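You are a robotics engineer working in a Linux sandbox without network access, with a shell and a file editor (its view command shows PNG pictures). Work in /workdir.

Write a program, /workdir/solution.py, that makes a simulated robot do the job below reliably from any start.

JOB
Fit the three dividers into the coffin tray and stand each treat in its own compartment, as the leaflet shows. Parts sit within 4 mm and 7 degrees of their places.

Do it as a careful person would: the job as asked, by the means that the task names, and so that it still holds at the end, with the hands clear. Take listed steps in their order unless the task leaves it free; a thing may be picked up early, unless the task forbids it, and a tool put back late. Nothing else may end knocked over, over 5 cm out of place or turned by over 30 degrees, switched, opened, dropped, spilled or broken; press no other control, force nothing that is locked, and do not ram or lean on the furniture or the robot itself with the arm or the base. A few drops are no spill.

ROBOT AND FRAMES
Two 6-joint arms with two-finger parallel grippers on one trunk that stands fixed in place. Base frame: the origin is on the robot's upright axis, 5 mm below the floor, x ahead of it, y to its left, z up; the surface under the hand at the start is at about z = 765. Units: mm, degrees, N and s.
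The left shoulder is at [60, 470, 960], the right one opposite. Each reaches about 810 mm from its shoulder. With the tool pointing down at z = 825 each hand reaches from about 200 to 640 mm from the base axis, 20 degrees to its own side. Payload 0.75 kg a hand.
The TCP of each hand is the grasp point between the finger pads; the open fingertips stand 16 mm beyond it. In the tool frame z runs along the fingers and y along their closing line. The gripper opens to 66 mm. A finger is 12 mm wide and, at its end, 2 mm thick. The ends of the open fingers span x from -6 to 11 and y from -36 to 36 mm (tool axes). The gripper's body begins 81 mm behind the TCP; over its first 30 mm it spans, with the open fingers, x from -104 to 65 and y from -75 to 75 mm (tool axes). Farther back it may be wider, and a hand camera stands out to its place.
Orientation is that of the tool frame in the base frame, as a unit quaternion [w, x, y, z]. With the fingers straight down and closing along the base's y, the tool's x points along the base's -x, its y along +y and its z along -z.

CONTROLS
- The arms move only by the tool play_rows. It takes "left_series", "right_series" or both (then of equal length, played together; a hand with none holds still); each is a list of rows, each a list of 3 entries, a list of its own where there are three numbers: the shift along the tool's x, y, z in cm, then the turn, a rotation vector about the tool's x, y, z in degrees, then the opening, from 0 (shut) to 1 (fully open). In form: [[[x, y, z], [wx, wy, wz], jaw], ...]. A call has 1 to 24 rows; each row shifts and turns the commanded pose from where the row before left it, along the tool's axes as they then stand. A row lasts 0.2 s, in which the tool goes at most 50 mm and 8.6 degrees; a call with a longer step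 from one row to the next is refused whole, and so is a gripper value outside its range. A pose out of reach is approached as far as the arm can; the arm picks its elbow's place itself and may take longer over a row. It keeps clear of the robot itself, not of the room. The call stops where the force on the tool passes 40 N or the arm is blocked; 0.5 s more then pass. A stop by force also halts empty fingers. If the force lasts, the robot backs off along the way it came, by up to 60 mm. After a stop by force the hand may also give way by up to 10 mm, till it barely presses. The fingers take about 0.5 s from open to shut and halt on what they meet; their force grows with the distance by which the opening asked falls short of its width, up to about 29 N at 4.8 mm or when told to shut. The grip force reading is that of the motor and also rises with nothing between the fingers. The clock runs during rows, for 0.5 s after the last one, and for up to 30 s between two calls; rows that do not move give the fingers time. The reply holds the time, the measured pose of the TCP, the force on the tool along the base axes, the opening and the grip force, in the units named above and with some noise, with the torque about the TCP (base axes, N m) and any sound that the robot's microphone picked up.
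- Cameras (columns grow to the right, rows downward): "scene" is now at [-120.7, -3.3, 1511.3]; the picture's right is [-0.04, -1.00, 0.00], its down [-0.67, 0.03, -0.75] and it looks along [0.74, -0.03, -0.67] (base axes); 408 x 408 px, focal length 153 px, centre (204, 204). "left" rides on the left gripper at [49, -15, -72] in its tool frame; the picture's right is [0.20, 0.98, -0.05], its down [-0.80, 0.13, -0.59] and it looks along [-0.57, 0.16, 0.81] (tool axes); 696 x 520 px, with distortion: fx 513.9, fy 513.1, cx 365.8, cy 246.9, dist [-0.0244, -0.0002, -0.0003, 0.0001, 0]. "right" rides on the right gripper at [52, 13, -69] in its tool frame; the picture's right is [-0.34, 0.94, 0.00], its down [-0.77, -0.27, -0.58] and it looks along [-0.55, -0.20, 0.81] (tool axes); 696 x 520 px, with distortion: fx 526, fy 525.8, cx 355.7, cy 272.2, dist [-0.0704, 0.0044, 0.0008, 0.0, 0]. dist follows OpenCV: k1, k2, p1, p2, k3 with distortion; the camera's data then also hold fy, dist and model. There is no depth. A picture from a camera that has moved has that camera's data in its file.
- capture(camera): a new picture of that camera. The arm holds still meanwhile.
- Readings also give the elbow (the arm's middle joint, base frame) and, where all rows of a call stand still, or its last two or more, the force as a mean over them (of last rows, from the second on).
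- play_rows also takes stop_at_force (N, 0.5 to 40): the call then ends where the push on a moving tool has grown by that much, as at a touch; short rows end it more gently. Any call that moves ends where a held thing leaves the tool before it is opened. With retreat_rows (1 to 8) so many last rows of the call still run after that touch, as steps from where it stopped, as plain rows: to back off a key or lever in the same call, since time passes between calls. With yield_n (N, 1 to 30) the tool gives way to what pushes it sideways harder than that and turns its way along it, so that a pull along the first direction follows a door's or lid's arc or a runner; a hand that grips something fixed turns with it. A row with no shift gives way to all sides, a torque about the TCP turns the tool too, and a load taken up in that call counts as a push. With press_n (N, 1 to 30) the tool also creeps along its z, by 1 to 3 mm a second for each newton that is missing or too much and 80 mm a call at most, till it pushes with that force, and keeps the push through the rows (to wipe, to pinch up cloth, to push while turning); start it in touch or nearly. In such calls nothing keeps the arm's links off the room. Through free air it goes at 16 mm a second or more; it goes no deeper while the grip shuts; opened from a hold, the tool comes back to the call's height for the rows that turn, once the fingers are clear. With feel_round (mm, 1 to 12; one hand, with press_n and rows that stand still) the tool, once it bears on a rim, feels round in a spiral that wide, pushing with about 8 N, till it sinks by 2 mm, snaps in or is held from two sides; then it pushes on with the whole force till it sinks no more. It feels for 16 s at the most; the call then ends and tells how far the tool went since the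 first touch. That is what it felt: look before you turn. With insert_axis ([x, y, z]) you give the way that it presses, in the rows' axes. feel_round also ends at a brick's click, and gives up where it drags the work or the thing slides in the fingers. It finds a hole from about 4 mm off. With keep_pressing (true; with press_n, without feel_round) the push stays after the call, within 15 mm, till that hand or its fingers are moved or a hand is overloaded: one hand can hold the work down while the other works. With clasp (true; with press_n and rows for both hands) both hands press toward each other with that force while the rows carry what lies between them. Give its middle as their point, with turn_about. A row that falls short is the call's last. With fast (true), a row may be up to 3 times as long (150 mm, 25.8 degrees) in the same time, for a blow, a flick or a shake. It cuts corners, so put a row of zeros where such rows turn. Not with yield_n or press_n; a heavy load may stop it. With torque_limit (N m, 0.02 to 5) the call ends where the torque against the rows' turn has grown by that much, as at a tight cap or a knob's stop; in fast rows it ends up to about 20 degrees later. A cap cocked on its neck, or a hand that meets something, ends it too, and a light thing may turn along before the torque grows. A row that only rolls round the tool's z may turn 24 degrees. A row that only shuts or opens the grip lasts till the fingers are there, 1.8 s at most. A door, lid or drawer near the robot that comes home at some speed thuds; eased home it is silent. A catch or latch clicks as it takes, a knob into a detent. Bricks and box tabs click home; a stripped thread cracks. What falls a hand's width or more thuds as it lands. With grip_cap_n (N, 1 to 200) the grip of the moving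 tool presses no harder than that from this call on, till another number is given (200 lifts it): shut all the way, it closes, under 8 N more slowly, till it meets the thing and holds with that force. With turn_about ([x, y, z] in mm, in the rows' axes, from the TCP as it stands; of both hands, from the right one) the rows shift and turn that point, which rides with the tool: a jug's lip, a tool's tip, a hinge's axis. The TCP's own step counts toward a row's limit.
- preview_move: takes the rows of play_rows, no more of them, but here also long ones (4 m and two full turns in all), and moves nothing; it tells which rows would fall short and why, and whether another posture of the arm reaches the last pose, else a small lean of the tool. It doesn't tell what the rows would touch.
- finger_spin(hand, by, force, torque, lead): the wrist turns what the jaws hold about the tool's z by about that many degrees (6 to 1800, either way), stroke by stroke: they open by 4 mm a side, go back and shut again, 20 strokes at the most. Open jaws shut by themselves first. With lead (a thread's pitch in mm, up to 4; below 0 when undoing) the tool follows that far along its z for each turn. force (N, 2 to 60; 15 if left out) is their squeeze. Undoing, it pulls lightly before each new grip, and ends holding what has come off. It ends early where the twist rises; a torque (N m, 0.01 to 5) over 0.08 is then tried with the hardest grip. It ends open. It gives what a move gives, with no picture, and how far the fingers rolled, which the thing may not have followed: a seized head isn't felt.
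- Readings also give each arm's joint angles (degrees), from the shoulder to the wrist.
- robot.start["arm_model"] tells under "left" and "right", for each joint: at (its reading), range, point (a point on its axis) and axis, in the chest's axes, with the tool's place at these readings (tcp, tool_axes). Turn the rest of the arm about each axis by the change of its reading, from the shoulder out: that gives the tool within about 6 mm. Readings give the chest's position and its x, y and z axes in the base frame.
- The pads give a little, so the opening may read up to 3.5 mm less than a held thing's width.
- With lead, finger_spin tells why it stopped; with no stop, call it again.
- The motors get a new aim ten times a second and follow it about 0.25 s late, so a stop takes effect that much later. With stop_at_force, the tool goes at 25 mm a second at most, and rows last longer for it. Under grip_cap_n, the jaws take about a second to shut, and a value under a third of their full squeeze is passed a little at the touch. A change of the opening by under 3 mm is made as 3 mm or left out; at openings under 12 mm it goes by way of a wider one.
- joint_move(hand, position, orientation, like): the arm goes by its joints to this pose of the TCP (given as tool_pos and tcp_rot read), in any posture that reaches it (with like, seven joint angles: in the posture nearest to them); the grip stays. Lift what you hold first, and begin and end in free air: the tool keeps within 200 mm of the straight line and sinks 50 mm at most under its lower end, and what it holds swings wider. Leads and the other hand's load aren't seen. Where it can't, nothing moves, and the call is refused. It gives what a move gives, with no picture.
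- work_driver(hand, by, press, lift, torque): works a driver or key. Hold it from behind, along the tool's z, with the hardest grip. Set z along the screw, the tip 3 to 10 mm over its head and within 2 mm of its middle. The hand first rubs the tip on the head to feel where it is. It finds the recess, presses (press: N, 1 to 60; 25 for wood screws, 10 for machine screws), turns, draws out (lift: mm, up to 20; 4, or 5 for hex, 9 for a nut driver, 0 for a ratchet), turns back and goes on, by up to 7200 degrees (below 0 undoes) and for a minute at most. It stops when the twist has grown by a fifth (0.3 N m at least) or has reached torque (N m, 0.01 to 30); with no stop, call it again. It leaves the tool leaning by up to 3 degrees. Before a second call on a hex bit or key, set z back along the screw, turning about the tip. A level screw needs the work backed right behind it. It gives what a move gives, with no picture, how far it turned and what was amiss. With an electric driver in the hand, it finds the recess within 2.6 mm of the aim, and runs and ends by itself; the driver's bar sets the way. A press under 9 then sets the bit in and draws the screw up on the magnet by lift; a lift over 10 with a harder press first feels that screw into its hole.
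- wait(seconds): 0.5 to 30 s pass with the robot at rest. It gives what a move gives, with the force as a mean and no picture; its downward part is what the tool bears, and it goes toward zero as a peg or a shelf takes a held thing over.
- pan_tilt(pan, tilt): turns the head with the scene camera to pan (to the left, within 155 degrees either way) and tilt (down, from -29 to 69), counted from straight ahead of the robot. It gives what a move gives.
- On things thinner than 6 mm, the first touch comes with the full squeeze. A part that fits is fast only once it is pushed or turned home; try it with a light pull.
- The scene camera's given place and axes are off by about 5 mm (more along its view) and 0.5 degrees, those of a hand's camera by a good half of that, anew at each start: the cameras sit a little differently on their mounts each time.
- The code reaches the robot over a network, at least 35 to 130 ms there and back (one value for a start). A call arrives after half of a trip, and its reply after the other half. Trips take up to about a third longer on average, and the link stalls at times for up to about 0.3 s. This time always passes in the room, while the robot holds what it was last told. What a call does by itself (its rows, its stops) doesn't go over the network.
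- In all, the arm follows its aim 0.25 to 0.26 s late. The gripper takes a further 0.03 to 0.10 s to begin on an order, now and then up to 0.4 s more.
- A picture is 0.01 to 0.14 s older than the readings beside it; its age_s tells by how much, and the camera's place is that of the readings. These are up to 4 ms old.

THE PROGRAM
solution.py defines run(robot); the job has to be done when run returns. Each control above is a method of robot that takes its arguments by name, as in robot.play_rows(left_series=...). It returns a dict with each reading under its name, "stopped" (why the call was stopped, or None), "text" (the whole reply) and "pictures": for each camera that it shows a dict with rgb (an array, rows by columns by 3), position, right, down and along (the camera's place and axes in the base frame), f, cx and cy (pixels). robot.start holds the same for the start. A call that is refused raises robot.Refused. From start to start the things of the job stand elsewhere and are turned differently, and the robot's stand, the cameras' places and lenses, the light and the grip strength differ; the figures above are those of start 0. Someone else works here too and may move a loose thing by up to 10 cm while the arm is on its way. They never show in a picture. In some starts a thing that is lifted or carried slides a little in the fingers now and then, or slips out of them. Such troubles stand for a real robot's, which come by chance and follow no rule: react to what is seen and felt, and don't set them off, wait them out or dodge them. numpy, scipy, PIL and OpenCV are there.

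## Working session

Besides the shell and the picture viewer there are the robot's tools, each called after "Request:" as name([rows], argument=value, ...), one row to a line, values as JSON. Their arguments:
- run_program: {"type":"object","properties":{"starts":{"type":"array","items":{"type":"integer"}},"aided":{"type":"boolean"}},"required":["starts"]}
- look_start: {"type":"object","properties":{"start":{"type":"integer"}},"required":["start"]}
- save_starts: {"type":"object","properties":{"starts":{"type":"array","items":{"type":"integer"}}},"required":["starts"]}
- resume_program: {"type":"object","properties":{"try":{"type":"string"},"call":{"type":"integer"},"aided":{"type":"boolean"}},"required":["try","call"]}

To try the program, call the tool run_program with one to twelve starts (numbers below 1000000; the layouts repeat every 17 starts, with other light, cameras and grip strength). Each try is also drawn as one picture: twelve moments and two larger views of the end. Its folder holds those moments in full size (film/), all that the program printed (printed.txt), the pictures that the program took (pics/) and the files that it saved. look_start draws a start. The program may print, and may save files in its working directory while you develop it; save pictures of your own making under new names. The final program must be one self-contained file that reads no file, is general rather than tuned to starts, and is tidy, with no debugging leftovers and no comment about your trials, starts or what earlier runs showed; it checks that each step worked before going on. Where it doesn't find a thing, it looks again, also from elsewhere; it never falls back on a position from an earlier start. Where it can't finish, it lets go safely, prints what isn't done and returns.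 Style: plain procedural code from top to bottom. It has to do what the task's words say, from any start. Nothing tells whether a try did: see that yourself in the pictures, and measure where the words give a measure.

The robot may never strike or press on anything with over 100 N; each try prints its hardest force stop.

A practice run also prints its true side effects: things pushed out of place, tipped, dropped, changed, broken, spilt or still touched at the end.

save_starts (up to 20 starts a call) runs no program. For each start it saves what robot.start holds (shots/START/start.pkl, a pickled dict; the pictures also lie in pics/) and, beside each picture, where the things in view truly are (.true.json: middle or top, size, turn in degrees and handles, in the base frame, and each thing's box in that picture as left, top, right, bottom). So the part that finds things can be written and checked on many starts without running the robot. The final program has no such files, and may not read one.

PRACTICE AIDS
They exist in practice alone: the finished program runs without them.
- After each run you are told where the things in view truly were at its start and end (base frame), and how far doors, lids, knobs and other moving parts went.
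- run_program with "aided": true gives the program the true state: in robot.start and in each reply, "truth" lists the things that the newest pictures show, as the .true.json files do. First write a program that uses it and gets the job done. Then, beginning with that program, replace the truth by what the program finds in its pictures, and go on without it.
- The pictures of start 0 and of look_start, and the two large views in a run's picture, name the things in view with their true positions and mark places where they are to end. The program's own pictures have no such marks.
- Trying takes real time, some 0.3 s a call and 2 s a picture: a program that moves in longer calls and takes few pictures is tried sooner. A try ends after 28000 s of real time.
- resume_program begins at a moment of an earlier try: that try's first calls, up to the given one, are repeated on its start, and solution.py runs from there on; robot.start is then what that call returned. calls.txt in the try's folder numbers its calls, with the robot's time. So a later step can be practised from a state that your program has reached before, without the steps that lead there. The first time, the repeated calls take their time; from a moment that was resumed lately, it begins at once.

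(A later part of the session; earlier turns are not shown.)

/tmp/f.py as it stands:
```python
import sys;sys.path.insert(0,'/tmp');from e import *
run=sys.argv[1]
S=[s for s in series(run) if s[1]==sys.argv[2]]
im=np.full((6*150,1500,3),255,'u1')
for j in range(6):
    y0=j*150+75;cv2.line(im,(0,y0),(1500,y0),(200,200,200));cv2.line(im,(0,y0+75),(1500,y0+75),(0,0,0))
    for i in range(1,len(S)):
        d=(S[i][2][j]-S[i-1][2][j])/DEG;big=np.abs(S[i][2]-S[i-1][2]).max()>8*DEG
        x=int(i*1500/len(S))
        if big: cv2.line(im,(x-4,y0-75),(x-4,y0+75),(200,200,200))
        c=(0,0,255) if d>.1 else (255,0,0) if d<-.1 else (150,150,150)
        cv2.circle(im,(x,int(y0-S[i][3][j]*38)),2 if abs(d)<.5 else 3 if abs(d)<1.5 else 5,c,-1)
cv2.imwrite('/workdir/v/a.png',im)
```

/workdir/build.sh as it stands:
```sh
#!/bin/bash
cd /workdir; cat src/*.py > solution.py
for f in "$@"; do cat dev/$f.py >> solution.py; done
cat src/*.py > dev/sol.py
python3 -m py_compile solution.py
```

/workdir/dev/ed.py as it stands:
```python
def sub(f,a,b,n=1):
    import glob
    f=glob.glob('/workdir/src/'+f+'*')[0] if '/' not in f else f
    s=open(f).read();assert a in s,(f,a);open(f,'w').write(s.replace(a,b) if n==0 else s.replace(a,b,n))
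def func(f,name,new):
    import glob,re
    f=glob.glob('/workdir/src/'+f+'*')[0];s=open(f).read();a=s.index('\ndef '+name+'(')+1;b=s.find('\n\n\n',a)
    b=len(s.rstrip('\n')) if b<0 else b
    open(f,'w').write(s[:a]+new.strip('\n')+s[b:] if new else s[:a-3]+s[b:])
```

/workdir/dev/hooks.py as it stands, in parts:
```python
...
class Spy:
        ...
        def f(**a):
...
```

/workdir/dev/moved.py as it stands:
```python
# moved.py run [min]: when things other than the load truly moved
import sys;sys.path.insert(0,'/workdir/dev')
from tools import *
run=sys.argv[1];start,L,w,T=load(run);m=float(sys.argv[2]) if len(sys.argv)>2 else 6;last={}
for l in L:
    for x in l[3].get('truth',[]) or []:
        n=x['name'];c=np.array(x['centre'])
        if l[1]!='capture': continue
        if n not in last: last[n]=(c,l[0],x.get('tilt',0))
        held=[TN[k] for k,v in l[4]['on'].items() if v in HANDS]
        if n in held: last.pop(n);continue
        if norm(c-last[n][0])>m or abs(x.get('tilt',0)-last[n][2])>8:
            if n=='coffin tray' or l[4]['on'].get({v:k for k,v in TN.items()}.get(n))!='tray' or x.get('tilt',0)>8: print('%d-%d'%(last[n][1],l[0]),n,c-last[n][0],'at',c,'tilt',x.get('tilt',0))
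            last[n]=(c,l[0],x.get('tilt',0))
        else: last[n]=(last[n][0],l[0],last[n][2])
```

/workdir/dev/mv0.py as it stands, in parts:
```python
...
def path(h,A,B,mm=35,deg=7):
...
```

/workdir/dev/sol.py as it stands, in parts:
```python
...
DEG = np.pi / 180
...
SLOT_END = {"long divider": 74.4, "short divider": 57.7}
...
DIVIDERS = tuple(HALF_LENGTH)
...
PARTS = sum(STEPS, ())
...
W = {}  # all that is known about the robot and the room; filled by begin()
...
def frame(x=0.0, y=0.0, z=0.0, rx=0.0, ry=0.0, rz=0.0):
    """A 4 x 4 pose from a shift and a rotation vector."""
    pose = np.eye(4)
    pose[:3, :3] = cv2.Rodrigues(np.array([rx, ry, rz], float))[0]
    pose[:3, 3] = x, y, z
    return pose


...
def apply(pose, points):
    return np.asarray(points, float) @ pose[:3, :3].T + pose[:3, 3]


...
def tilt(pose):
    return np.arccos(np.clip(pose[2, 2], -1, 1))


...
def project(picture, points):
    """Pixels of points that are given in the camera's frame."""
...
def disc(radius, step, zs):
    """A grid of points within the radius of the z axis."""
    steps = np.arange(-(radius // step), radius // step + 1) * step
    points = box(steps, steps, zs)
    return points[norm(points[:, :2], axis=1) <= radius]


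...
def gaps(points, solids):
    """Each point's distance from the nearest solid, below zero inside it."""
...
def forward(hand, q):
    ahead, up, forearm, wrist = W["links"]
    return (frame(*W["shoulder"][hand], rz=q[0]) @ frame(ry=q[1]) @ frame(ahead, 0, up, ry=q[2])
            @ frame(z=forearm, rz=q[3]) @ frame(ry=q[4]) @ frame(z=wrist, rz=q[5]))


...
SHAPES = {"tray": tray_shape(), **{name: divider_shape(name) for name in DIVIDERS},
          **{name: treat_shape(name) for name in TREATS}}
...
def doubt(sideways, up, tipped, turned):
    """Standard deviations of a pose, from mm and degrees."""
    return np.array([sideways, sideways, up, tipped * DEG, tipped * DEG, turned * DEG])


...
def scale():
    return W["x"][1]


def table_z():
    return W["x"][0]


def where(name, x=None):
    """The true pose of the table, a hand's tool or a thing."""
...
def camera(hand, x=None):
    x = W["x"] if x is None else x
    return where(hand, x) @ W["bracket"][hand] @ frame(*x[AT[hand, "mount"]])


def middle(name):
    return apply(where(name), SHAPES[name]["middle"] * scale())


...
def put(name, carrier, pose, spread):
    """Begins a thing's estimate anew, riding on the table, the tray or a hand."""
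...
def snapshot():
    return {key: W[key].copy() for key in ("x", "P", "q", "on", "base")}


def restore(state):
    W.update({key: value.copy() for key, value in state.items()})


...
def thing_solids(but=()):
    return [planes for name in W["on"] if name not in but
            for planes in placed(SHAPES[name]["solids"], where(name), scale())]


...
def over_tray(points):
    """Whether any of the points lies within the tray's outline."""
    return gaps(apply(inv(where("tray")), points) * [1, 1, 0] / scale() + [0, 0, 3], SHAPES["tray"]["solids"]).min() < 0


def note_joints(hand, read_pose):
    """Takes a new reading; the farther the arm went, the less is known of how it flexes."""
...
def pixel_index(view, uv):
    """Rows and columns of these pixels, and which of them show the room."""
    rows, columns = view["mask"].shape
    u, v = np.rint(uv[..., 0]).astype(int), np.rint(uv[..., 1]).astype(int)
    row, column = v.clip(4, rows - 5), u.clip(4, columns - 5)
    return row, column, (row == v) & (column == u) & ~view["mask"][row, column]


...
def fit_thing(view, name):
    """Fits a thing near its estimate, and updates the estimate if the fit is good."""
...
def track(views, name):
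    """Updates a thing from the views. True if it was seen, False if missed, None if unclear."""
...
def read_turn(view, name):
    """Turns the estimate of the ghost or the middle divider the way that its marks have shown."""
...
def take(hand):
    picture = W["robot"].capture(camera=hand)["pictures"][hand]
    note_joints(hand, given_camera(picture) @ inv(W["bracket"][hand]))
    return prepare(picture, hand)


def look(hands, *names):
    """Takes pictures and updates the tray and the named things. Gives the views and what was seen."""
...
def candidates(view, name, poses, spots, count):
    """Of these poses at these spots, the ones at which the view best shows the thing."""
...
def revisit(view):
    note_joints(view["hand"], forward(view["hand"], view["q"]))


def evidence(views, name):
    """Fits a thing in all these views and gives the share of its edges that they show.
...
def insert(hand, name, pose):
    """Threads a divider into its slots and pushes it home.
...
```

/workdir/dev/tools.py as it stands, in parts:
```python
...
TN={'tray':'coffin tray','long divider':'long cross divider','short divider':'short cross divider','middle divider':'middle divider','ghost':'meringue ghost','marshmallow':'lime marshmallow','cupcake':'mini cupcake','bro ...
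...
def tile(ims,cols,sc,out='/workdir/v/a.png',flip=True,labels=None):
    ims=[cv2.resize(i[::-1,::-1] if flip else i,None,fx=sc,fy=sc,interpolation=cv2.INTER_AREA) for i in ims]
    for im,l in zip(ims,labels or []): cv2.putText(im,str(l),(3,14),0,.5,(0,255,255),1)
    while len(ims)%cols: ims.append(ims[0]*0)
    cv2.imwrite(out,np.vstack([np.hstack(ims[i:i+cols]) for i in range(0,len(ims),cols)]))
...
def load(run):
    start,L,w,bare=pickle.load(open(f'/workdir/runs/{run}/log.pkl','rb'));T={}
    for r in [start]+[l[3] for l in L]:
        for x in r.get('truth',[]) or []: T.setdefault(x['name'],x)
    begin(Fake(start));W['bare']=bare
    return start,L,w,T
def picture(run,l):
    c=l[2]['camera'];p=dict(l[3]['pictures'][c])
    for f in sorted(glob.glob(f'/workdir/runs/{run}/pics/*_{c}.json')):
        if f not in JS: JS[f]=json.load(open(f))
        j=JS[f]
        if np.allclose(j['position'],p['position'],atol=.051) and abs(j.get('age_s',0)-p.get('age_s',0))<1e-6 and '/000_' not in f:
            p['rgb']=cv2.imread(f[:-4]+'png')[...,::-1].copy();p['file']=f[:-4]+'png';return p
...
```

Request:
run_program(starts=[51,52,54,56,58,60], aided=true)

```text
start 51: the program ran to its end; ended at 472 s after 255 calls; force stops 0; side effects: none; picture: runs/016_start51/film.png
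truly, at the start (base frame, mm): coffin tray middle [409.0, 60.0, 782.0], turned -84.0 degrees; long cross divider middle [399.0, 330.0, 786.0], turned 151.0 degrees; short cross divider middle [440.0, 403.0, 786.0], turned 151.0 degrees; middle divider middle [420.0, 366.0, 786.0], turned 151.0 degrees; meringue ghost middle [365.0, -226.0, 798.0], turned -66.0 degrees; lime marshmallow middle [371.0, -160.0, 791.0], turned -81.0 degrees; mini cupcake middle [508.0, -235.0, 797.0], turned 86.0 degrees; cobweb brownie middle [416.0, -225.0, 788.0], turned -94.0 degrees; pumpkin cake middle [494.0, -142.0, 793.0], turned 84.0 degrees; white serving slab middle [425.0, -205.0, 769.0], turned -83.0 degrees; sweets board leaflet middle [681.0, -83.0, 892.0], turned -89.0 degrees; divider holder middle [420.0, 366.0, 772.0], turned -119.0 degrees
truly, at the end (base frame, mm): coffin tray middle [409.0, 60.0, 782.0], turned -84.0 degrees; long cross divider middle [398.0, 331.0, 794.0], turned 145.0 degrees; short cross divider middle [437.0, 402.0, 794.0], turned 142.0 degrees; middle divider middle [418.0, 367.0, 794.0], turned 148.0 degrees; meringue ghost middle [352.0, -219.0, 798.0], turned -87.0 degrees; lime marshmallow middle [369.0, -122.0, 782.0], turned -10.0 degrees; mini cupcake middle [553.0, -225.0, 784.0], turned 73.0 degrees; cobweb brownie middle [415.0, -252.0, 788.0], turned -80.0 degrees; pumpkin cake middle [462.0, -86.0, 781.0], turned -53.0 degrees; white serving slab middle [425.0, -205.0, 769.0], turned -83.0 degrees; divider holder middle [418.0, 366.0, 772.0], turned -119.0 degrees; sweets board leaflet middle [681.0, -83.0, 892.0], turned -89.0 degrees; pizza box lid middle [491.0, 657.0, 804.0], turned to -0.0 degrees (shut 0.0, open 125.0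); pizza box middle [474.0, 656.0, 785.0], turned 92.0 degrees; flask cap middle [708.0, 391.0, 986.0], turned 79.0 degrees
truly, parts that move: pizza box lid turns from 0 (shut) to 125 (open) degrees: -0 at the start, -0 to -0 on the way, -0 at the end; straw box flap turns from 0 (shut) to 88 (open) degrees: 0 at the start, 0 to 0 on the way, 0 at the end
60 lon 0.0 0 [ 2.3 -0.1 26.3]
87 sho 0.0 0 [ 1.4  0.6 26.5]
114 mid 0.0 0 [ 1.6  1.  26.6]
142 gho 0.0 0 [ 0.5 -6.4 30.7]
171 mar 0.0 86 [-0.7 21.1 15.3]
198 cup 0.0 80 [35.  15.4 17.5]
225 bro 0.0 0 [  1.7 -12.6  21.5]
255 pum 0.0 135 [-18.3  45.4  14.1]
cpu 42 calls 255

start 52: the program ran to its end; ended at 534 s after 266 calls; force stops 0; side effects: board treat ghost was dropped, not set down; picture: runs/016_start52/film.png
truly, at the start (base frame, mm): coffin tray middle [468.0, -138.0, 774.0], turned -69.0 degrees; long cross divider middle [469.0, -422.0, 778.0], turned 160.0 degrees; short cross divider middle [485.0, -343.0, 778.0], turned 160.0 degrees; middle divider middle [471.0, -380.0, 778.0], turned 160.0 degrees; meringue ghost middle [553.0, 84.0, 790.0], turned -81.0 degrees; lime marshmallow middle [424.0, 108.0, 784.0], turned 169.0 degrees; mini cupcake middle [420.0, 50.0, 789.0], turned -84.0 degrees; cobweb brownie middle [554.0, 158.0, 781.0], turned -71.0 degrees; pumpkin cake middle [488.0, 108.0, 786.0], turned 17.0 degrees; white serving slab middle [481.0, 110.0, 762.0], turned -77.0 degrees; divider holder middle [471.0, -380.0, 765.0], turned -110.0 degrees; flask cap middle [763.0, 213.0, 979.0], turned 111.0 degrees
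truly, at the end (base frame, mm): coffin tray middle [468.0, -138.0, 774.0], turned -69.0 degrees; long cross divider middle [467.0, -423.0, 778.0], turned 160.0 degrees; short cross divider middle [471.0, -311.0, 768.0], turned 160.0 degrees; middle divider middle [473.0, -369.0, 774.0], turned 163.0 degrees; meringue ghost middle [470.0, 21.0, 772.0], turned -65.0 degrees; lime marshmallow middle [406.0, 92.0, 784.0], turned 159.0 degrees; mini cupcake middle [395.0, -5.0, 780.0], turned -87.0 degrees; cobweb brownie middle [394.0, 193.0, 775.0], turned -143.0 degrees; pumpkin cake middle [450.0, 237.0, 776.0], turned 70.0 degrees; white serving slab middle [481.0, 110.0, 762.0], turned -77.0 degrees; divider holder middle [469.0, -381.0, 765.0], turned -110.0 degrees; pizza box middle [582.0, 453.0, 778.0], turned 87.0 degrees; pizza box lid middle [598.0, 453.0, 796.0], turned to -0.0 degrees (shut 0.0, open 125.0)
truly, parts that move: pizza box lid turns from 0 (shut) to 125 (open) degrees: -0 at the start, -0 to -0 on the way, -0 at the end; straw box flap turns from 0 (shut) to 88 (open) degrees: 0 at the start, 0 to 0 on the way, 0 at the end
61 lon 0.0 0 [-5.8 -0.2 19.5]
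90 sho 0.4 121 [-15.8 -31.1   9.4]
119 mid 0.0 90 [ 0.8 14.3 15.3]
147 gho 0.8 97 [ 32.2 -17.3  13.4]
176 mar 0.0 0 [-7.9 -2.3 25.2]
206 cup 0.0 0 [-5.4 -6.6 21. ]
237 bro 0.5 86 [-20.5  47.4  16.1]
#252 STOP  [': joint 2, 5 at its end (1 is at the shoulder); short by 4.0 mm and 2.']
#255 STOP  [': joint 5 at its end (1 is at the shoulder); short by 8.0 mm and 0.0 d']
266 pum 0.0 99 [33.9 71.4 17.2]
cpu 45 calls 266

start 54: the program ran to its end; ended at 462 s after 257 calls; force stops 0; side effects: none; picture: runs/016_start54/film.png
truly, at the start (base frame, mm): coffin tray middle [460.0, -126.0, 780.0], turned -95.0 degrees; long cross divider middle [624.0, 35.0, 784.0], turned 150.0 degrees; short cross divider middle [663.0, 133.0, 778.0], turned 149.0 degrees; middle divider middle [645.0, 71.0, 784.0], turned 150.0 degrees; meringue ghost middle [530.0, -330.0, 796.0], turned -145.0 degrees; lime marshmallow middle [535.0, -393.0, 789.0], turned -179.0 degrees; mini cupcake middle [462.0, -359.0, 795.0], turned 137.0 degrees; cobweb brownie middle [376.0, -429.0, 786.0], turned 123.0 degrees; pumpkin cake middle [399.0, -350.0, 791.0], turned -114.0 degrees; white serving slab middle [459.0, -385.0, 767.0], turned -82.0 degrees; pizza box lid middle [664.0, 449.0, 801.0], turned to -0.0 degrees (shut 0.0, open 125.0); pizza box middle [647.0, 451.0, 783.0], turned 82.0 degrees; sweets board leaflet middle [714.0, -315.0, 893.0], turned -96.0 degrees
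truly, at the end (base frame, mm): coffin tray middle [484.0, -78.0, 780.0], turned -95.0 degrees; long cross divider middle [619.0, 16.0, 779.0], turned 134.0 degrees; short cross divider middle [668.0, 139.0, 773.0], turned 152.0 degrees; middle divider middle [652.0, 83.0, 780.0], turned 141.0 degrees; meringue ghost middle [503.0, -255.0, 778.0], turned 178.0 degrees; lime marshmallow middle [516.0, -384.0, 789.0], turned -178.0 degrees; mini cupcake middle [445.0, -356.0, 795.0], turned 125.0 degrees; cobweb brownie middle [328.0, -437.0, 781.0], turned 92.0 degrees; pumpkin cake middle [392.0, -343.0, 791.0], turned -110.0 degrees; white serving slab middle [459.0, -385.0, 767.0], turned -82.0 degrees; pizza box lid middle [664.0, 449.0, 801.0], turned to -0.0 degrees (shut 0.0, open 125.0); pizza box middle [647.0, 451.0, 783.0], turned 82.0 degrees
truly, parts that move: pizza box lid turns from 0 (shut) to 125 (open) degrees: -0 at the start, -0 to -0 on the way, -0 at the end; straw box flap turns from 0 (shut) to 88 (open) degrees: 0 at the start, 0 to 0 on the way, 0 at the end
61 lon 0.0 110 [ -8.3 -20.1  15.2]
88 sho 0.0 61 [0.4 3.1 9. ]
115 mid 0.0 90 [ 4.4 11.4 16. ]
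144 gho 0.0 97 [-15.9  62.1  12.4]
174 mar 0.0 0 [-8.8  3.8 23.5]
201 cup 0.0 0 [-6.4 -5.1 29.8]
230 bro 0.0 86 [-38.5  -4.   15.8]
257 pum 0.0 0 [-0.5  4.9 25.7]
cpu 41 calls 257

start 56: the program ran to its end; ended at 498 s after 262 calls; force stops 0; side effects: board treat cupcake was dropped, not set down; picture: runs/016_start56/film.png
truly, at the start (base frame, mm): coffin tray middle [480.0, -70.0, 769.0], turned -67.0 degrees; long cross divider middle [490.0, -314.0, 773.0], turned -5.0 degrees; short cross divider middle [482.0, -399.0, 773.0], turned -5.0 degrees; middle divider middle [486.0, -357.0, 773.0], turned -5.0 degrees; meringue ghost middle [374.0, 165.0, 786.0], turned -102.0 degrees; lime marshmallow middle [452.0, 199.0, 779.0], turned -50.0 degrees; mini cupcake middle [506.0, 254.0, 784.0], turned 149.0 degrees; cobweb brownie middle [516.0, 192.0, 776.0], turned -31.0 degrees; pumpkin cake middle [415.0, 131.0, 781.0], turned -110.0 degrees; divider holder middle [486.0, -357.0, 759.0], turned 85.0 degrees; white serving slab middle [457.0, 183.0, 756.0], turned 113.0 degrees; sweets board leaflet middle [727.0, -218.0, 895.0], turned -85.0 degrees
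truly, at the end (base frame, mm): coffin tray middle [480.0, -70.0, 769.0], turned -67.0 degrees; long cross divider middle [468.0, -91.0, 777.0], turned -25.0 degrees; short cross divider middle [494.0, -180.0, 801.0], turned -1.0 degrees; middle divider middle [489.0, -338.0, 769.0], turned -19.0 degrees; meringue ghost middle [382.0, 197.0, 786.0], turned -139.0 degrees; lime marshmallow middle [478.0, 100.0, 769.0], turned -69.0 degrees; mini cupcake middle [467.0, 147.0, 784.0], turned 157.0 degrees; cobweb brownie middle [440.0, 84.0, 770.0], turned -138.0 degrees; pumpkin cake middle [403.0, 149.0, 781.0], turned -106.0 degrees; white serving slab middle [457.0, 183.0, 756.0], turned 113.0 degrees; divider holder middle [486.0, -357.0, 759.0], turned 85.0 degrees; black flask middle [685.0, 277.0, 866.0], turned 54.0 degrees; pizza box lid middle [486.0, 507.0, 790.0], turned to -0.0 degrees (shut 0.0, open 125.0)
truly, parts that move: pizza box lid turns from 0 (shut) to 125 (open) degrees: -0 at the start, -0 to -0 on the way, -0 at the end; straw box flap turns from 0 (shut) to 88 (open) degrees: 0 at the start, 0 to 0 on the way, 0 at the end
62 lon 0.6 103 [-8.6 47.4 26.2]
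89 sho 0.8 0 [-3.8  1.4 50.2]
116 mid 0.0 90 [-4.  18.3 18.4]
146 gho 0.0 0 [-3.9 15.  34.8]
173 mar 0.6 95 [20.4 35.5 17.9]
203 cup 0.3 0 [-11.9  -2.7  32.9]
232 bro 0.8 86 [27.7  4.4 18.5]
262 pum 0.0 0 [-8.3  4.6 29.5]
cpu 45 calls 262

start 58: the program ran to its end; ended at 504 s after 266 calls; force stops 0; side effects: none; picture: runs/016_start58/film.png
truly, at the start (base frame, mm): coffin tray middle [486.0, 1.0, 771.0], turned -94.0 degrees; long cross divider middle [448.0, 235.0, 776.0], turned 179.0 degrees; short cross divider middle [449.0, 323.0, 776.0], turned 179.0 degrees; middle divider middle [448.0, 279.0, 776.0], turned 179.0 degrees; meringue ghost middle [505.0, -267.0, 788.0], turned -63.0 degrees; lime marshmallow middle [375.0, -191.0, 781.0], turned 73.0 degrees; mini cupcake middle [374.0, -253.0, 787.0], turned 88.0 degrees; cobweb brownie middle [528.0, -209.0, 778.0], turned 90.0 degrees; pumpkin cake middle [437.0, -212.0, 783.0], turned -159.0 degrees; white serving slab middle [432.0, -231.0, 758.0], turned -103.0 degrees; divider holder middle [448.0, 279.0, 761.0], turned -91.0 degrees; sweets board leaflet middle [712.0, -137.0, 879.0], turned -90.0 degrees
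truly, at the end (base frame, mm): coffin tray middle [486.0, 1.0, 771.0], turned -94.0 degrees; long cross divider middle [454.0, 198.0, 756.0], turned 177.0 degrees; short cross divider middle [452.0, 310.0, 771.0], turned 179.0 degrees; middle divider middle [473.0, 71.0, 782.0], turned 168.0 degrees; meringue ghost middle [583.0, -319.0, 770.0], turned 96.0 degrees; lime marshmallow middle [395.0, -183.0, 781.0], turned 67.0 degrees; mini cupcake middle [381.0, -273.0, 787.0], turned 85.0 degrees; cobweb brownie middle [528.0, 2.0, 781.0], turned 56.0 degrees; pumpkin cake middle [491.0, -98.0, 784.0], turned -152.0 degrees; white serving slab middle [432.0, -231.0, 758.0], turned -103.0 degrees; sweets board leaflet middle [712.0, -137.0, 879.0], turned -90.0 degrees; divider holder middle [449.0, 279.0, 761.0], turned -91.0 degrees; pizza box lid middle [532.0, 606.0, 792.0], turned to -0.0 degrees (shut 0.0, open 125.0); pizza box middle [516.0, 605.0, 774.0], turned 91.0 degrees
truly, parts that move: pizza box lid turns from 0 (shut) to 125 (open) degrees: -0 at the start, -0 to -0 on the way, -0 at the end; straw box flap turns from 0 (shut) to 88 (open) degrees: 0 at the start, 0 to 0 on the way, 0 at the end
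61 lon 0.0 90 [ 12.2 -39.2   1.3]
91 sho 0.0 90 [  8.1 -16.2  16.5]
119 mid 0.8 91 [ 10.9 -24.8  27.5]
149 gho 0.0 97 [ 65.4 -44.8  15.4]
177 mar 0.0 0 [ 6.9 -0.8 26.5]
206 cup 0.0 0 [ 2.6 -8.6 32.5]
235 bro 0.4 86 [ 20.3 115.3  26.4]
266 pum 1.0 0 [  1.4 -11.5  29.3]
cpu 45 calls 266

start 60: the program ran to its end; ended at 510 s after 268 calls; force stops 0; side effects: none; picture: runs/016_start60/film.png
truly, at the start (base frame, mm): coffin tray middle [457.0, -81.0, 783.0], turned -99.0 degrees; long cross divider middle [514.0, 121.0, 787.0], turned -171.0 degrees; short cross divider middle [502.0, 204.0, 787.0], turned 10.0 degrees; middle divider middle [508.0, 162.0, 787.0], turned -171.0 degrees; meringue ghost middle [460.0, -330.0, 800.0], turned 12.0 degrees; lime marshmallow middle [343.0, -244.0, 793.0], turned 48.0 degrees; mini cupcake middle [362.0, -333.0, 798.0], turned 135.0 degrees; cobweb brownie middle [400.0, -295.0, 790.0], turned 77.0 degrees; pumpkin cake middle [476.0, -257.0, 795.0], turned 32.0 degrees; white serving slab middle [413.0, -302.0, 771.0], turned -95.0 degrees; sweets board leaflet middle [664.0, -229.0, 907.0], turned -93.0 degrees; divider holder middle [508.0, 162.0, 774.0], turned -81.0 degrees; flask cap middle [698.0, 266.0, 987.0], turned 37.0 degrees; black flask middle [698.0, 266.0, 881.0], turned 37.0 degrees
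truly, at the end (base frame, mm): coffin tray middle [457.0, -81.0, 783.0], turned -99.0 degrees; long cross divider middle [514.0, 124.0, 795.0], turned -175.0 degrees; short cross divider middle [503.0, 207.0, 787.0], turned 9.0 degrees; middle divider middle [502.0, 184.0, 783.0], turned -177.0 degrees; meringue ghost middle [412.0, -25.0, 791.0], turned 176.0 degrees; lime marshmallow middle [367.0, -143.0, 785.0], turned -74.0 degrees; mini cupcake middle [352.0, -352.0, 798.0], turned 138.0 degrees; cobweb brownie middle [448.0, -165.0, 793.0], turned -159.0 degrees; pumpkin cake middle [496.0, -248.0, 795.0], turned 25.0 degrees; white serving slab middle [413.0, -302.0, 771.0], turned -95.0 degrees; sweets board leaflet middle [664.0, -229.0, 907.0], turned -93.0 degrees; pizza box lid middle [520.0, 523.0, 803.0], turned to -0.0 degrees (shut 0.0, open 125.0); pizza box middle [504.0, 523.0, 786.0], turned 89.0 degrees; divider holder middle [507.0, 166.0, 774.0], turned -80.0 degrees
truly, parts that move: pizza box lid turns from 0 (shut) to 125 (open) degrees: -0 at the start, -0 to -0 on the way, -0 at the end; straw box flap turns from 0 (shut) to 88 (open) degrees: 0 at the start, 0 to 0 on the way, 0 at the end
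62 lon 0.0 0 [ 0.8 -2.7 27.7]
91 sho 0.0 0 [ 1.9 -2.1 19.9]
121 mid 0.0 90 [-1.3 16.  15.7]
151 gho 0.8 97 [-46.4  40.9  23.6]
180 mar 0.0 180 [31.1 85.3 17.5]
209 cup 0.0 0 [ -4.9 -10.   30.7]
237 bro 0.8 86 [ 38.2 -73.   25.8]
268 pum 0.0 0 [ 7.2  0.2 27.7]
cpu 43 calls 268
```

```bash
cd /workdir && python3 dev/moved.py 016_start54 | grep coffin; cat > dev/drop0.py <<'EOF'
import sys;sys.path.insert(0,'/workdir/dev')
from tools import *
DR=['016_start%d'%i for i in (51,52,54,56,58,60)]
def drops(run):
    start,L,w,T=load(run);T={}
    for name in PARTS:
        ls=[l for l in L if l[3].get('drop')==name]
        for l in ls:
            for x in l[3]['truth']: T[x['name']]=x
        if ls: yield name,ls,T[TN[name]]
if __name__=='__main__':
    ims=[];lab=[]
    for run in DR:
        for name,ls,t in drops(run):
            if t['tilt']<20: continue
            l=ls[0];W.update(l[4]);p=picture(run,l);h=l[2]['camera'];m=project(p,apply(inv(camera(h)),t['centre']));z=.6 if name in DIVIDERS else 1
            ims.append(cv2.warpAffine(p['rgb'][...,::-1].copy(),np.array([[-z,0,130+z*m[0]],[0,-z,110+z*m[1]]]),(260,220)));lab.append('%s %s %d'%(run[-2:],name[:3],t['tilt']))
    tile(ims,6,1,flip=False,labels=lab)
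EOF
python3 dev/drop0.py
```

```text
30-35 coffin tray [24. 48.  0.] at [484. -78. 780.] tilt 0
```

View /workdir/v/a.png

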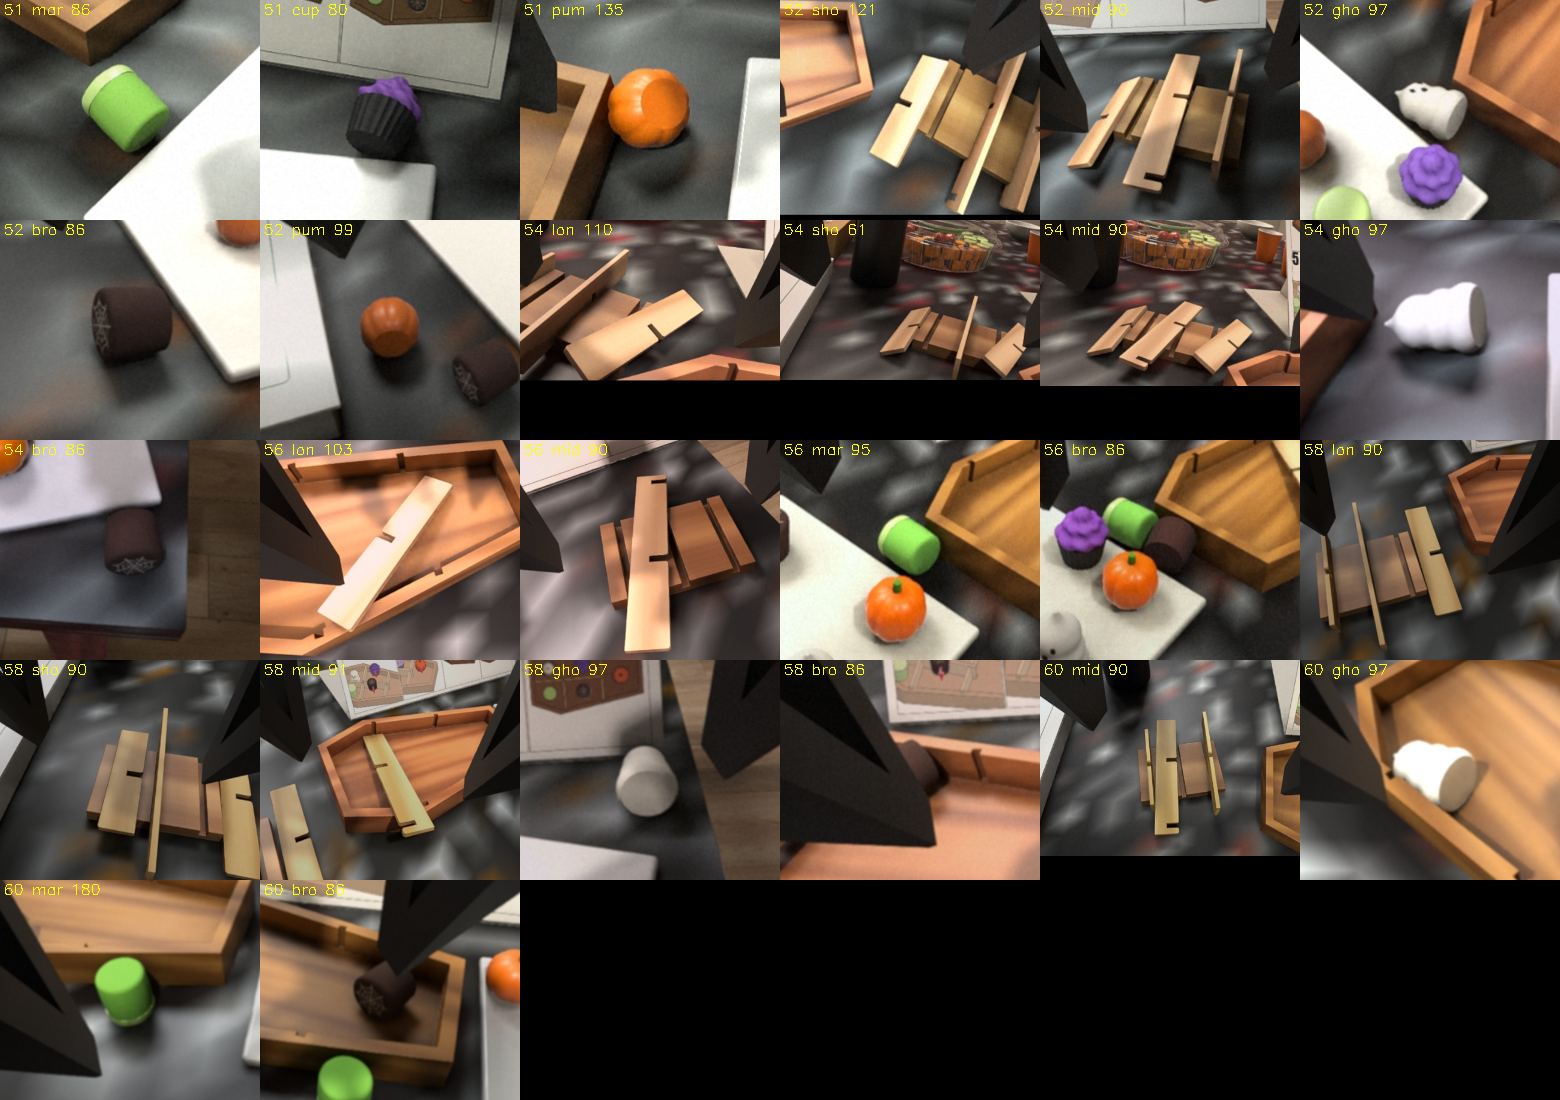

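```bash
cd /workdir && cat > /tmp/e.py <<'EOF'
import sys;sys.path.insert(0,'/workdir/dev')
from ed import *
func('55','hunt','''
def standing_guesses(name, radius):
    """Poses and shifts of them at which a standing thing is tried, and how far off the best may be."""
    turns = [frame(rz=turn * DEG) for turn in range(0, 180 if name in SLOT_END else 360, 3)]
    if name == "tray":
        return turns, disc(radius, 5, (-15, 0, 15)), doubt(12, 0, 0, 4)
    if name in DIVIDERS:
        return turns, disc(radius, 3, (5,)), doubt(6, 3, 0.3, 3)
    return [frame(*spot) for spot in disc(radius + 20, 30, (6,))], disc(22, 2.5, (0,)), doubt(5, 3, 0.3, 0)


def fallen_guesses(name, radius):
    """The same for a part that lies or leans anyhow."""
    centred = frame(*-SHAPES[name]["middle"] * scale())
    if name in DIVIDERS:
        rolls = (0, 55, 90, 125) + (() if name in SLOT_END else (-55, -90, -125))
        poses = [frame(rz=turn * DEG) @ frame(rx=roll * DEG) @ centred for turn in range(0, 360, 3) for roll in rolls]
        return poses, disc(radius, 3, (5, 17, 29)), doubt(8, 8, 8, 5)
    lies = [(0, 180)] + list(product(range(0, 360, 20), (90, 130)))
    poses = [frame(*spot, rz=turn * DEG) @ frame(ry=tip * DEG) @ centred
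             for spot in disc(radius + 20, 30, (21,)) for turn, tip in lies]
    return poses, disc(22, 2.5, (0,)), doubt(5, 5, 10, 0)


def hunt(views, name, centre, radius):
    """Searches one hand's latest views for a thing near the centre. True if it was found."""
    hand, before = views[0]["hand"], snapshot()
    origin, results = frame(*centre[:2], table_z()), [(0.62, before)]
    for guesses, handicap in ((standing_guesses, 0), (fallen_guesses, 0.08)):
        poses, spots, spread = guesses(name, radius)
        for first, view in enumerate(views):
            restore(before)
            W["q"][hand] = view["q"]
            for pose in candidates(view, name, [origin @ pose for pose in poses], spots, 5):
                restore(before)
                pose[2, 3] = table_z() if name == "tray" else pose[2, 3]
                put(name, "table", pose, spread)
                merit = evidence(views[first:] + views[:first], name) - handicap
                if gaps(apply(where(name), SHAPES[name]["core"] * scale()), thing_solids({name, *W["lost"]})).min() > 0:
                    results.append((merit, snapshot()))
        merit, best = max(results, key=lambda result: result[0])
        if merit > 0.85 or name not in before["on"] or name == "tray":
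            break
    restore(best)
    if best is not before and name in W["votes"]:
        W["votes"][name] *= 0
        for view in views:
            revisit(view)
            if track([view], name):
                read_turn(view, name)
    note_joints(hand, forward(hand, before["q"][hand]))
    if best is not before:
        W["lost"].discard(name)
        if name in PARTS and over_tray(middle(name)[None]):
            put(name, "tray", where(name), doubt(1.5, 1.5, 2, 2 * (name in DIVIDERS)))
    return best is not before
''')
EOF
python3 /tmp/e.py; ./build.sh hooks trace; cat > dev/t_fall.py <<'EOF'
import sys;sys.path.insert(0,'/workdir/dev')
from drop0 import *
np.set_printoptions(precision=0)
R=[];oe=sol.evidence
def ev(v,n):
    m=oe(v,n);R.append((m,tilt(where(n))/DEG,middle(n),where(n)));return m
sol.evidence=ev
def setup(run,ls):
    W.update(pickle.loads(pickle.dumps(ls[0][4])));views=[];h=ls[0][2]['camera']
    for n in PARTS:
        if n in W['lost'] and n!=ls[0][3]['drop']: del W['on'][n]
    if 'tray' in W['lost']: del W['on']['tray'];put('tray','table',frame(2000,0,0),np.zeros(6))
    W['lost']&=set(W['on'])
    for l in ls:
        p=picture(run,l);W['robot'].capture=lambda camera:{'pictures':{h:p}};views+=look([h])[0]
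    return views
if __name__=='__main__':
  for run in [DR[int(i)] for i in sys.argv[1]]:
    for name,ls,t in drops(run):
        if sys.argv[2:] and name[:3] not in sys.argv[2:]: continue
        views=setup(run,ls);R.clear();t0=time.time();ok=hunt(views,name,middle(name),125)
        good=[r[0] for r in R if norm(r[2]-t['centre'])<7 and abs(r[1]-t['tilt'])<12];bad=[r for r in R if norm(r[2]-t['centre'])>=7 or abs(r[1]-t['tilt'])>=12];b=max(bad,key=lambda r:r[0],default=(0,0,t['centre']))
        print(run[-2:],name[:3],t['tilt'],'->',ok and '%d %s'%(tilt(where(name))/DEG,middle(name)-t['centre']),'good %.2f(%d) bad %.2f(%d,%dmm) %ds'%(max(good,default=0),len(good),b[0],b[1],norm(np.subtract(b[2],t['centre'])),time.time()-t0),flush=True)
EOF
export OMP_NUM_THREADS=1 OPENBLAS_NUM_THREADS=1; python3 dev/t_fall.py 012 > /tmp/a.txt 2>&1 & python3 dev/t_fall.py 345 > /tmp/b.txt 2>&1; wait; cat /tmp/a.txt /tmp/b.txt
```

```text
51 lon 0 -> 0 [-4. -0.  1.] good 0.89(6) bad 0.84(0,42mm) 2s
51 sho 0 -> 0 [-3. -1.  2.] good 0.90(1) bad 0.94(0,52mm) 3s
51 mid 0 -> 0 [-4. -0.  1.] good 0.87(8) bad 0.70(0,47mm) 4s
51 gho 0 -> 0 [-1.  2.  0.] good 0.75(5) bad 0.83(178,61mm) 27s
51 mar 86 -> 85 [-2.  1.  5.] good 0.91(11) bad 0.64(134,4mm) 5s
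51 cup 80 -> 85 [-4. -0.  5.] good 0.90(7) bad 0.83(93,6mm) 3s
51 bro 0 -> 0 [-2.  1.  3.] good 0.90(10) bad 0.59(0,128mm) 1s
51 pum 135 -> 0 [-4. -3. 11.] good 0.90(2) bad 0.89(129,7mm) 6s
52 lon 0 -> 0 [5. 0. 1.] good 0.84(15) bad 0.73(0,45mm) 23s
52 sho 121 -> 118 [ 6. -1. -3.] good 0.89(5) bad 0.85(118,7mm) 25s
52 mid 90 -> 85 [ 5.  1. -0.] good 0.88(5) bad 0.73(0,58mm) 38s
52 gho 97 -> 98 [3. 2. 5.] good 0.87(7) bad 0.85(99,7mm) 22s
52 mar 0 -> 0 [3. 1. 2.] good 0.86(15) bad 0.00(0,0mm) 1s
52 cup 0 -> 0 [5. 0. 4.] good 0.89(13) bad 0.89(0,7mm) 1s
52 bro 86 -> 84 [ 5. -1.  1.] good 0.75(8) bad 0.69(99,6mm) 12s
52 pum 99 -> 0 [-2.  1.  8.] good 0.71(1) bad 0.81(85,7mm) 4s
54 lon 110 -> 110 [4. 2. 1.] good 0.90(2) bad 0.79(0,65mm) 21s
54 sho 61 -> 62 [3. 3. 1.] good 0.93(6) bad 0.86(8,87mm) 18s
54 mid 90 -> 89 [2. 3. 2.] good 0.95(14) bad 0.55(0,136mm) 35s
54 gho 97 -> 97 [ 3. -1.  4.] good 0.78(7) bad 0.66(102,7mm) 23s
54 mar 0 -> 0 [ 2. -1.  3.] good 0.86(15) bad 0.00(0,0mm) 1s
54 cup 0 -> 0 [ 2. -0.  5.] good 0.89(15) bad 0.00(0,0mm) 1s
54 bro 86 -> False good 0.65(2) bad 0.66(99,7mm) 13s
54 pum 0 -> 0 [ 8.  2. -1.] good 0.80(4) bad 0.84(169,11mm) 5s
56 lon 103 -> 131 [126. -24.   3.] good 0.00(0) bad 0.74(131,128mm) 29s
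56 sho 0 -> 0 [ 8. -2. -2.] good 0.00(0) bad 0.89(0,8mm) 26s
56 mid 90 -> 90 [ 7. -2. -0.] good 0.91(5) bad 0.90(90,7mm) 39s
56 gho 0 -> 0 [ 4. -0.  2.] good 0.76(7) bad 0.72(0,13mm) 22s
56 mar 95 -> 95 [3. 1. 4.] good 0.91(5) bad 0.86(82,5mm) 4s
56 cup 0 -> 0 [ 6. -1.  1.] good 0.90(10) bad 0.88(0,7mm) 1s
56 bro 86 -> 87 [ 4. -2.  1.] good 0.78(7) bad 0.64(0,5mm) 10s
56 pum 0 -> 0 [ 7. -3. -3.] good 0.00(0) bad 0.83(0,8mm) 7s
58 lon 90 -> 89 [-6.  2.  1.] good 0.92(8) bad 0.91(89,7mm) 22s
58 sho 90 -> 89 [-7.  2.  0.] good 0.96(7) bad 0.62(5,54mm) 22s
58 mid 91 -> 89 [-5.  3.  0.] good 0.94(3) bad 0.78(84,7mm) 54s
58 gho 97 -> 100 [-9.  4.  6.] good 0.00(0) bad 0.88(100,11mm) 25s
58 mar 0 -> 0 [-4.  3.  0.] good 0.88(15) bad 0.00(0,0mm) 1s
58 cup 0 -> 0 [-4.  4.  3.] good 0.89(15) bad 0.00(0,0mm) 1s
58 bro 86 -> False good 0.63(3) bad 0.61(83,8mm) 13s
58 pum 0 -> 0 [-5.  2.  2.] good 0.85(14) bad 0.49(0,41mm) 1s
60 lon 0 -> 0 [-0.  3. -1.] good 0.85(5) bad 0.84(0,46mm) 2s
60 sho 0 -> 0 [-1.  4.  0.] good 0.89(5) bad 0.75(0,82mm) 2s
60 mid 90 -> 88 [-1.  5. -2.] good 0.91(12) bad 0.82(96,9mm) 34s
60 gho 97 -> 96 [ 0.  3. -1.] good 0.79(8) bad 0.57(131,9mm) 15s
60 mar 180 -> 0 [-2.  2.  3.] good 0.84(1) bad 0.83(0,4mm) 4s
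60 cup 0 -> 0 [-1.  4.  3.] good 0.90(15) bad 0.00(0,0mm) 1s
60 bro 86 -> 83 [ 1.  5. -0.] good 0.75(6) bad 0.67(86,138mm) 13s
60 pum 0 -> 0 [0. 4. 0.] good 0.85(12) bad 0.85(177,6mm) 6s
```

```bash
cd /workdir && cat > /tmp/t.py <<'EOF'
import sys;sys.path.insert(0,'/workdir/dev')
from t_fall import *
np.set_printoptions(precision=2)
out=[]
for run in [DR[int(i)] for i in sys.argv[1]]:
    for name,ls,t in drops(run):
        if name[:3] not in('mar','bro','pum'): continue
        views=setup(run,ls);R.clear();hunt(views,name,middle(name),125)
        g=[r for r in R if norm(r[2]-t['centre'])<12 and abs(r[1]-t['tilt'])<15]
        if not g: continue
        put(name,'table',max(g,key=lambda r:r[0])[3],doubt(2,2,1,0));s=''
        for v in views:
            revisit(v);fit_thing(v,name);at=inv(camera(v['hand']))@where(name);eye=inv(at)[:3,3];H=2*SHAPES[name]['middle'][2]*scale()
            up=(eye[2]-H/2)/norm(eye);pts=disc(4,1,(H-2*(name=='pumpkin') if up>0 else 0,));row,col,sh=pixel_index(v,project(v,apply(at,pts)))
            side=np.r_[16*eye[:2]/norm(eye[:2]),H/2]+disc(3,1,(0,));r2,c2,_=pixel_index(v,project(v,apply(at,side)))
            if sh.all(): s+=' | %.1f %s %s'%(up,v['tints'][row,col].mean(0),v['tints'][r2,c2].mean(0))
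        print(name[:3],run[-2:],t['tilt'],s)
EOF
export OMP_NUM_THREADS=1 OPENBLAS_NUM_THREADS=1; python3 /tmp/t.py 012 > /tmp/a.txt 2>&1 & python3 /tmp/t.py 345 > /tmp/b.txt 2>&1; wait; cat /tmp/a.txt /tmp/b.txt | sort | sed 's/  */ /g'
```

```text
bro 51 0 | 0.8 [ 0.04 -0.01 5.02] [ 0.14 -0.07 3.87] | 0.7 [ 0.02 -0.05 4.68] [ 0.15 -0.09 3.47] | 0.8 [ 0.04 -0.01 5.06] [ 0.14 -0.09 3.66]
bro 52 86 | 0.4 [ 0.06 -0.03 4.27] [ 0.2 -0.02 3.85] | 0.5 [ 0.08 -0.05 4.22] [ 0.2 -0.03 4.12] | 0.2 [ 0.06 -0.02 4.17] [ 0.2 -0.03 3.84]
bro 54 86 | -0.5 [ 0.04 -0.03 4.07] [ 0.24 -0.07 4.15] | -0.5 [ 0.05 -0.05 3.66] [ 0.24 -0.07 3.91] | -0.5 [ 0.03 -0.03 4.15] [ 0.23 -0.05 4.14]
bro 56 86 | -0.7 [ 0.23 -0.02 3.57] [ 0.32 -0.02 4.26] | -0.7 [ 0.35 -0.11 3.54] [ 0.33 -0.01 4.3 ] | -0.6 [ 0.21 -0.02 3.66] [ 0.3 -0.01 4.15]
bro 58 86 | 0.1 [ 0.22 -0.08 3.67] [ 0.24 -0.07 4.44]
bro 60 86 | 0.6 [ 0.2 -0.2 3.82] [ 0.21 -0.09 3.8 ] | 0.7 [ 0.2 -0.19 3.96] [ 0.22 -0.1 4.21] | 0.1 [ 0.25 -0.26 4.63] [ 0.23 -0.11 4.39]
mar 51 86 | -0.4 [-0.27 -0.59 4.29] [-0.31 -0.7 5.08] | 0.1 [-0.1 -0.3 5.07] [-0.3 -0.71 5.06] | -0.3 [-0.27 -0.58 4.29] [-0.3 -0.7 5.08]
mar 52 0 | 0.8 [-0.11 -0.35 5.41] [-0.29 -0.63 4.45] | 0.5 [-0.13 -0.37 5.39] [-0.29 -0.63 4.5 ] | 0.8 [-0.07 -0.23 5.43] [-0.28 -0.57 4.06]
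mar 54 0 | 0.9 [-0.17 -0.43 5.11] [-0.42 -0.69 4.43] | 0.8 [-0.18 -0.5 5.17] [-0.39 -0.66 4.2 ] | 0.9 [-0.18 -0.43 5.35] [-0.33 -0.56 4.59]
mar 56 95 | -0.6 [-0.42 -0.69 4.46] [-0.43 -0.75 5.12] | -0.5 [-0.41 -0.67 4.36] [-0.43 -0.74 4.97] | -0.7 [-0.35 -0.59 3.89] [-0.43 -0.73 4.95]
mar 58 0 | 0.8 [-0.06 0.02 5.49] [-0.4 -0.8 4.5] | 0.9 [-0.06 -0.32 5.4 ] [-0.2 -0.47 5. ] | 0.7 [-0.06 -0.29 5.42] [-0.38 -0.76 4.37]
mar 60 180 | -0.7 [-0.37 -0.78 5.08] [-0.41 -0.84 4.34] | -0.6 [-0.37 -0.77 5.2 ] [-0.41 -0.84 4.51] | -0.9 [-0.37 -0.79 5.14] [-0.39 -0.8 4.28]
pum 51 135 | -1.1 [ 0.63 -1.19 4.7 ] [ 0.38 -0.62 5.03] | -1.0 [ 0.6 -0.7 4.31] [ 0.63 -1.08 4.22] | -1.0 [ 0.63 -1. 4.71] [ 0.6 -0.71 4.19]
pum 52 99 | 0.6 [ 0.56 -0.59 3.78] [ 0.49 -0.38 4.81] | 0.4 [ 0.21 -0.14 4.01] [ 0.52 -0.4 4.7 ] | 0.8 [ 0.5 -0.44 3.63] [ 0.54 -0.56 4.6 ]
pum 54 0 | 0.8 [-0.05 -0.72 4.63] [ 0.67 -2. 4.09] | 0.5 [-0.09 -0.79 4.03] [ 0.62 -1.13 3.73] | 0.8 [ 0.03 -0.81 4.39] [ 0.67 -1.71 3.97]
pum 56 0 | 0.7 [-0.03 -1.12 4.39] [ 0.74 -0.82 4.41] | 0.7 [-0.03 -1.17 4.35] [ 0.75 -0.91 4.25] | 0.9 [ 0.06 -0.53 4.56] [ 0.78 -1.24 4.32]
pum 58 0 | 0.5 [-0.06 -0.58 4.67] [ 0.71 -0.87 4.48] | 0.8 [ 0.16 -0.52 4.49] [ 0.74 -0.65 3.83] | 0.5 [-0.01 -0.68 4.43] [ 0.73 -0.78 4.09]
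pum 60 0 | 0.9 [ 0.11 -0.68 4.64] [ 0.66 -0.77 4.58] | 0.6 [ 0.06 -0.64 4.37] [ 0.62 -0.47 3.99] | 0.7 [ 0.08 -0.52 4.74] [ 0.64 -0.65 4.68]
```

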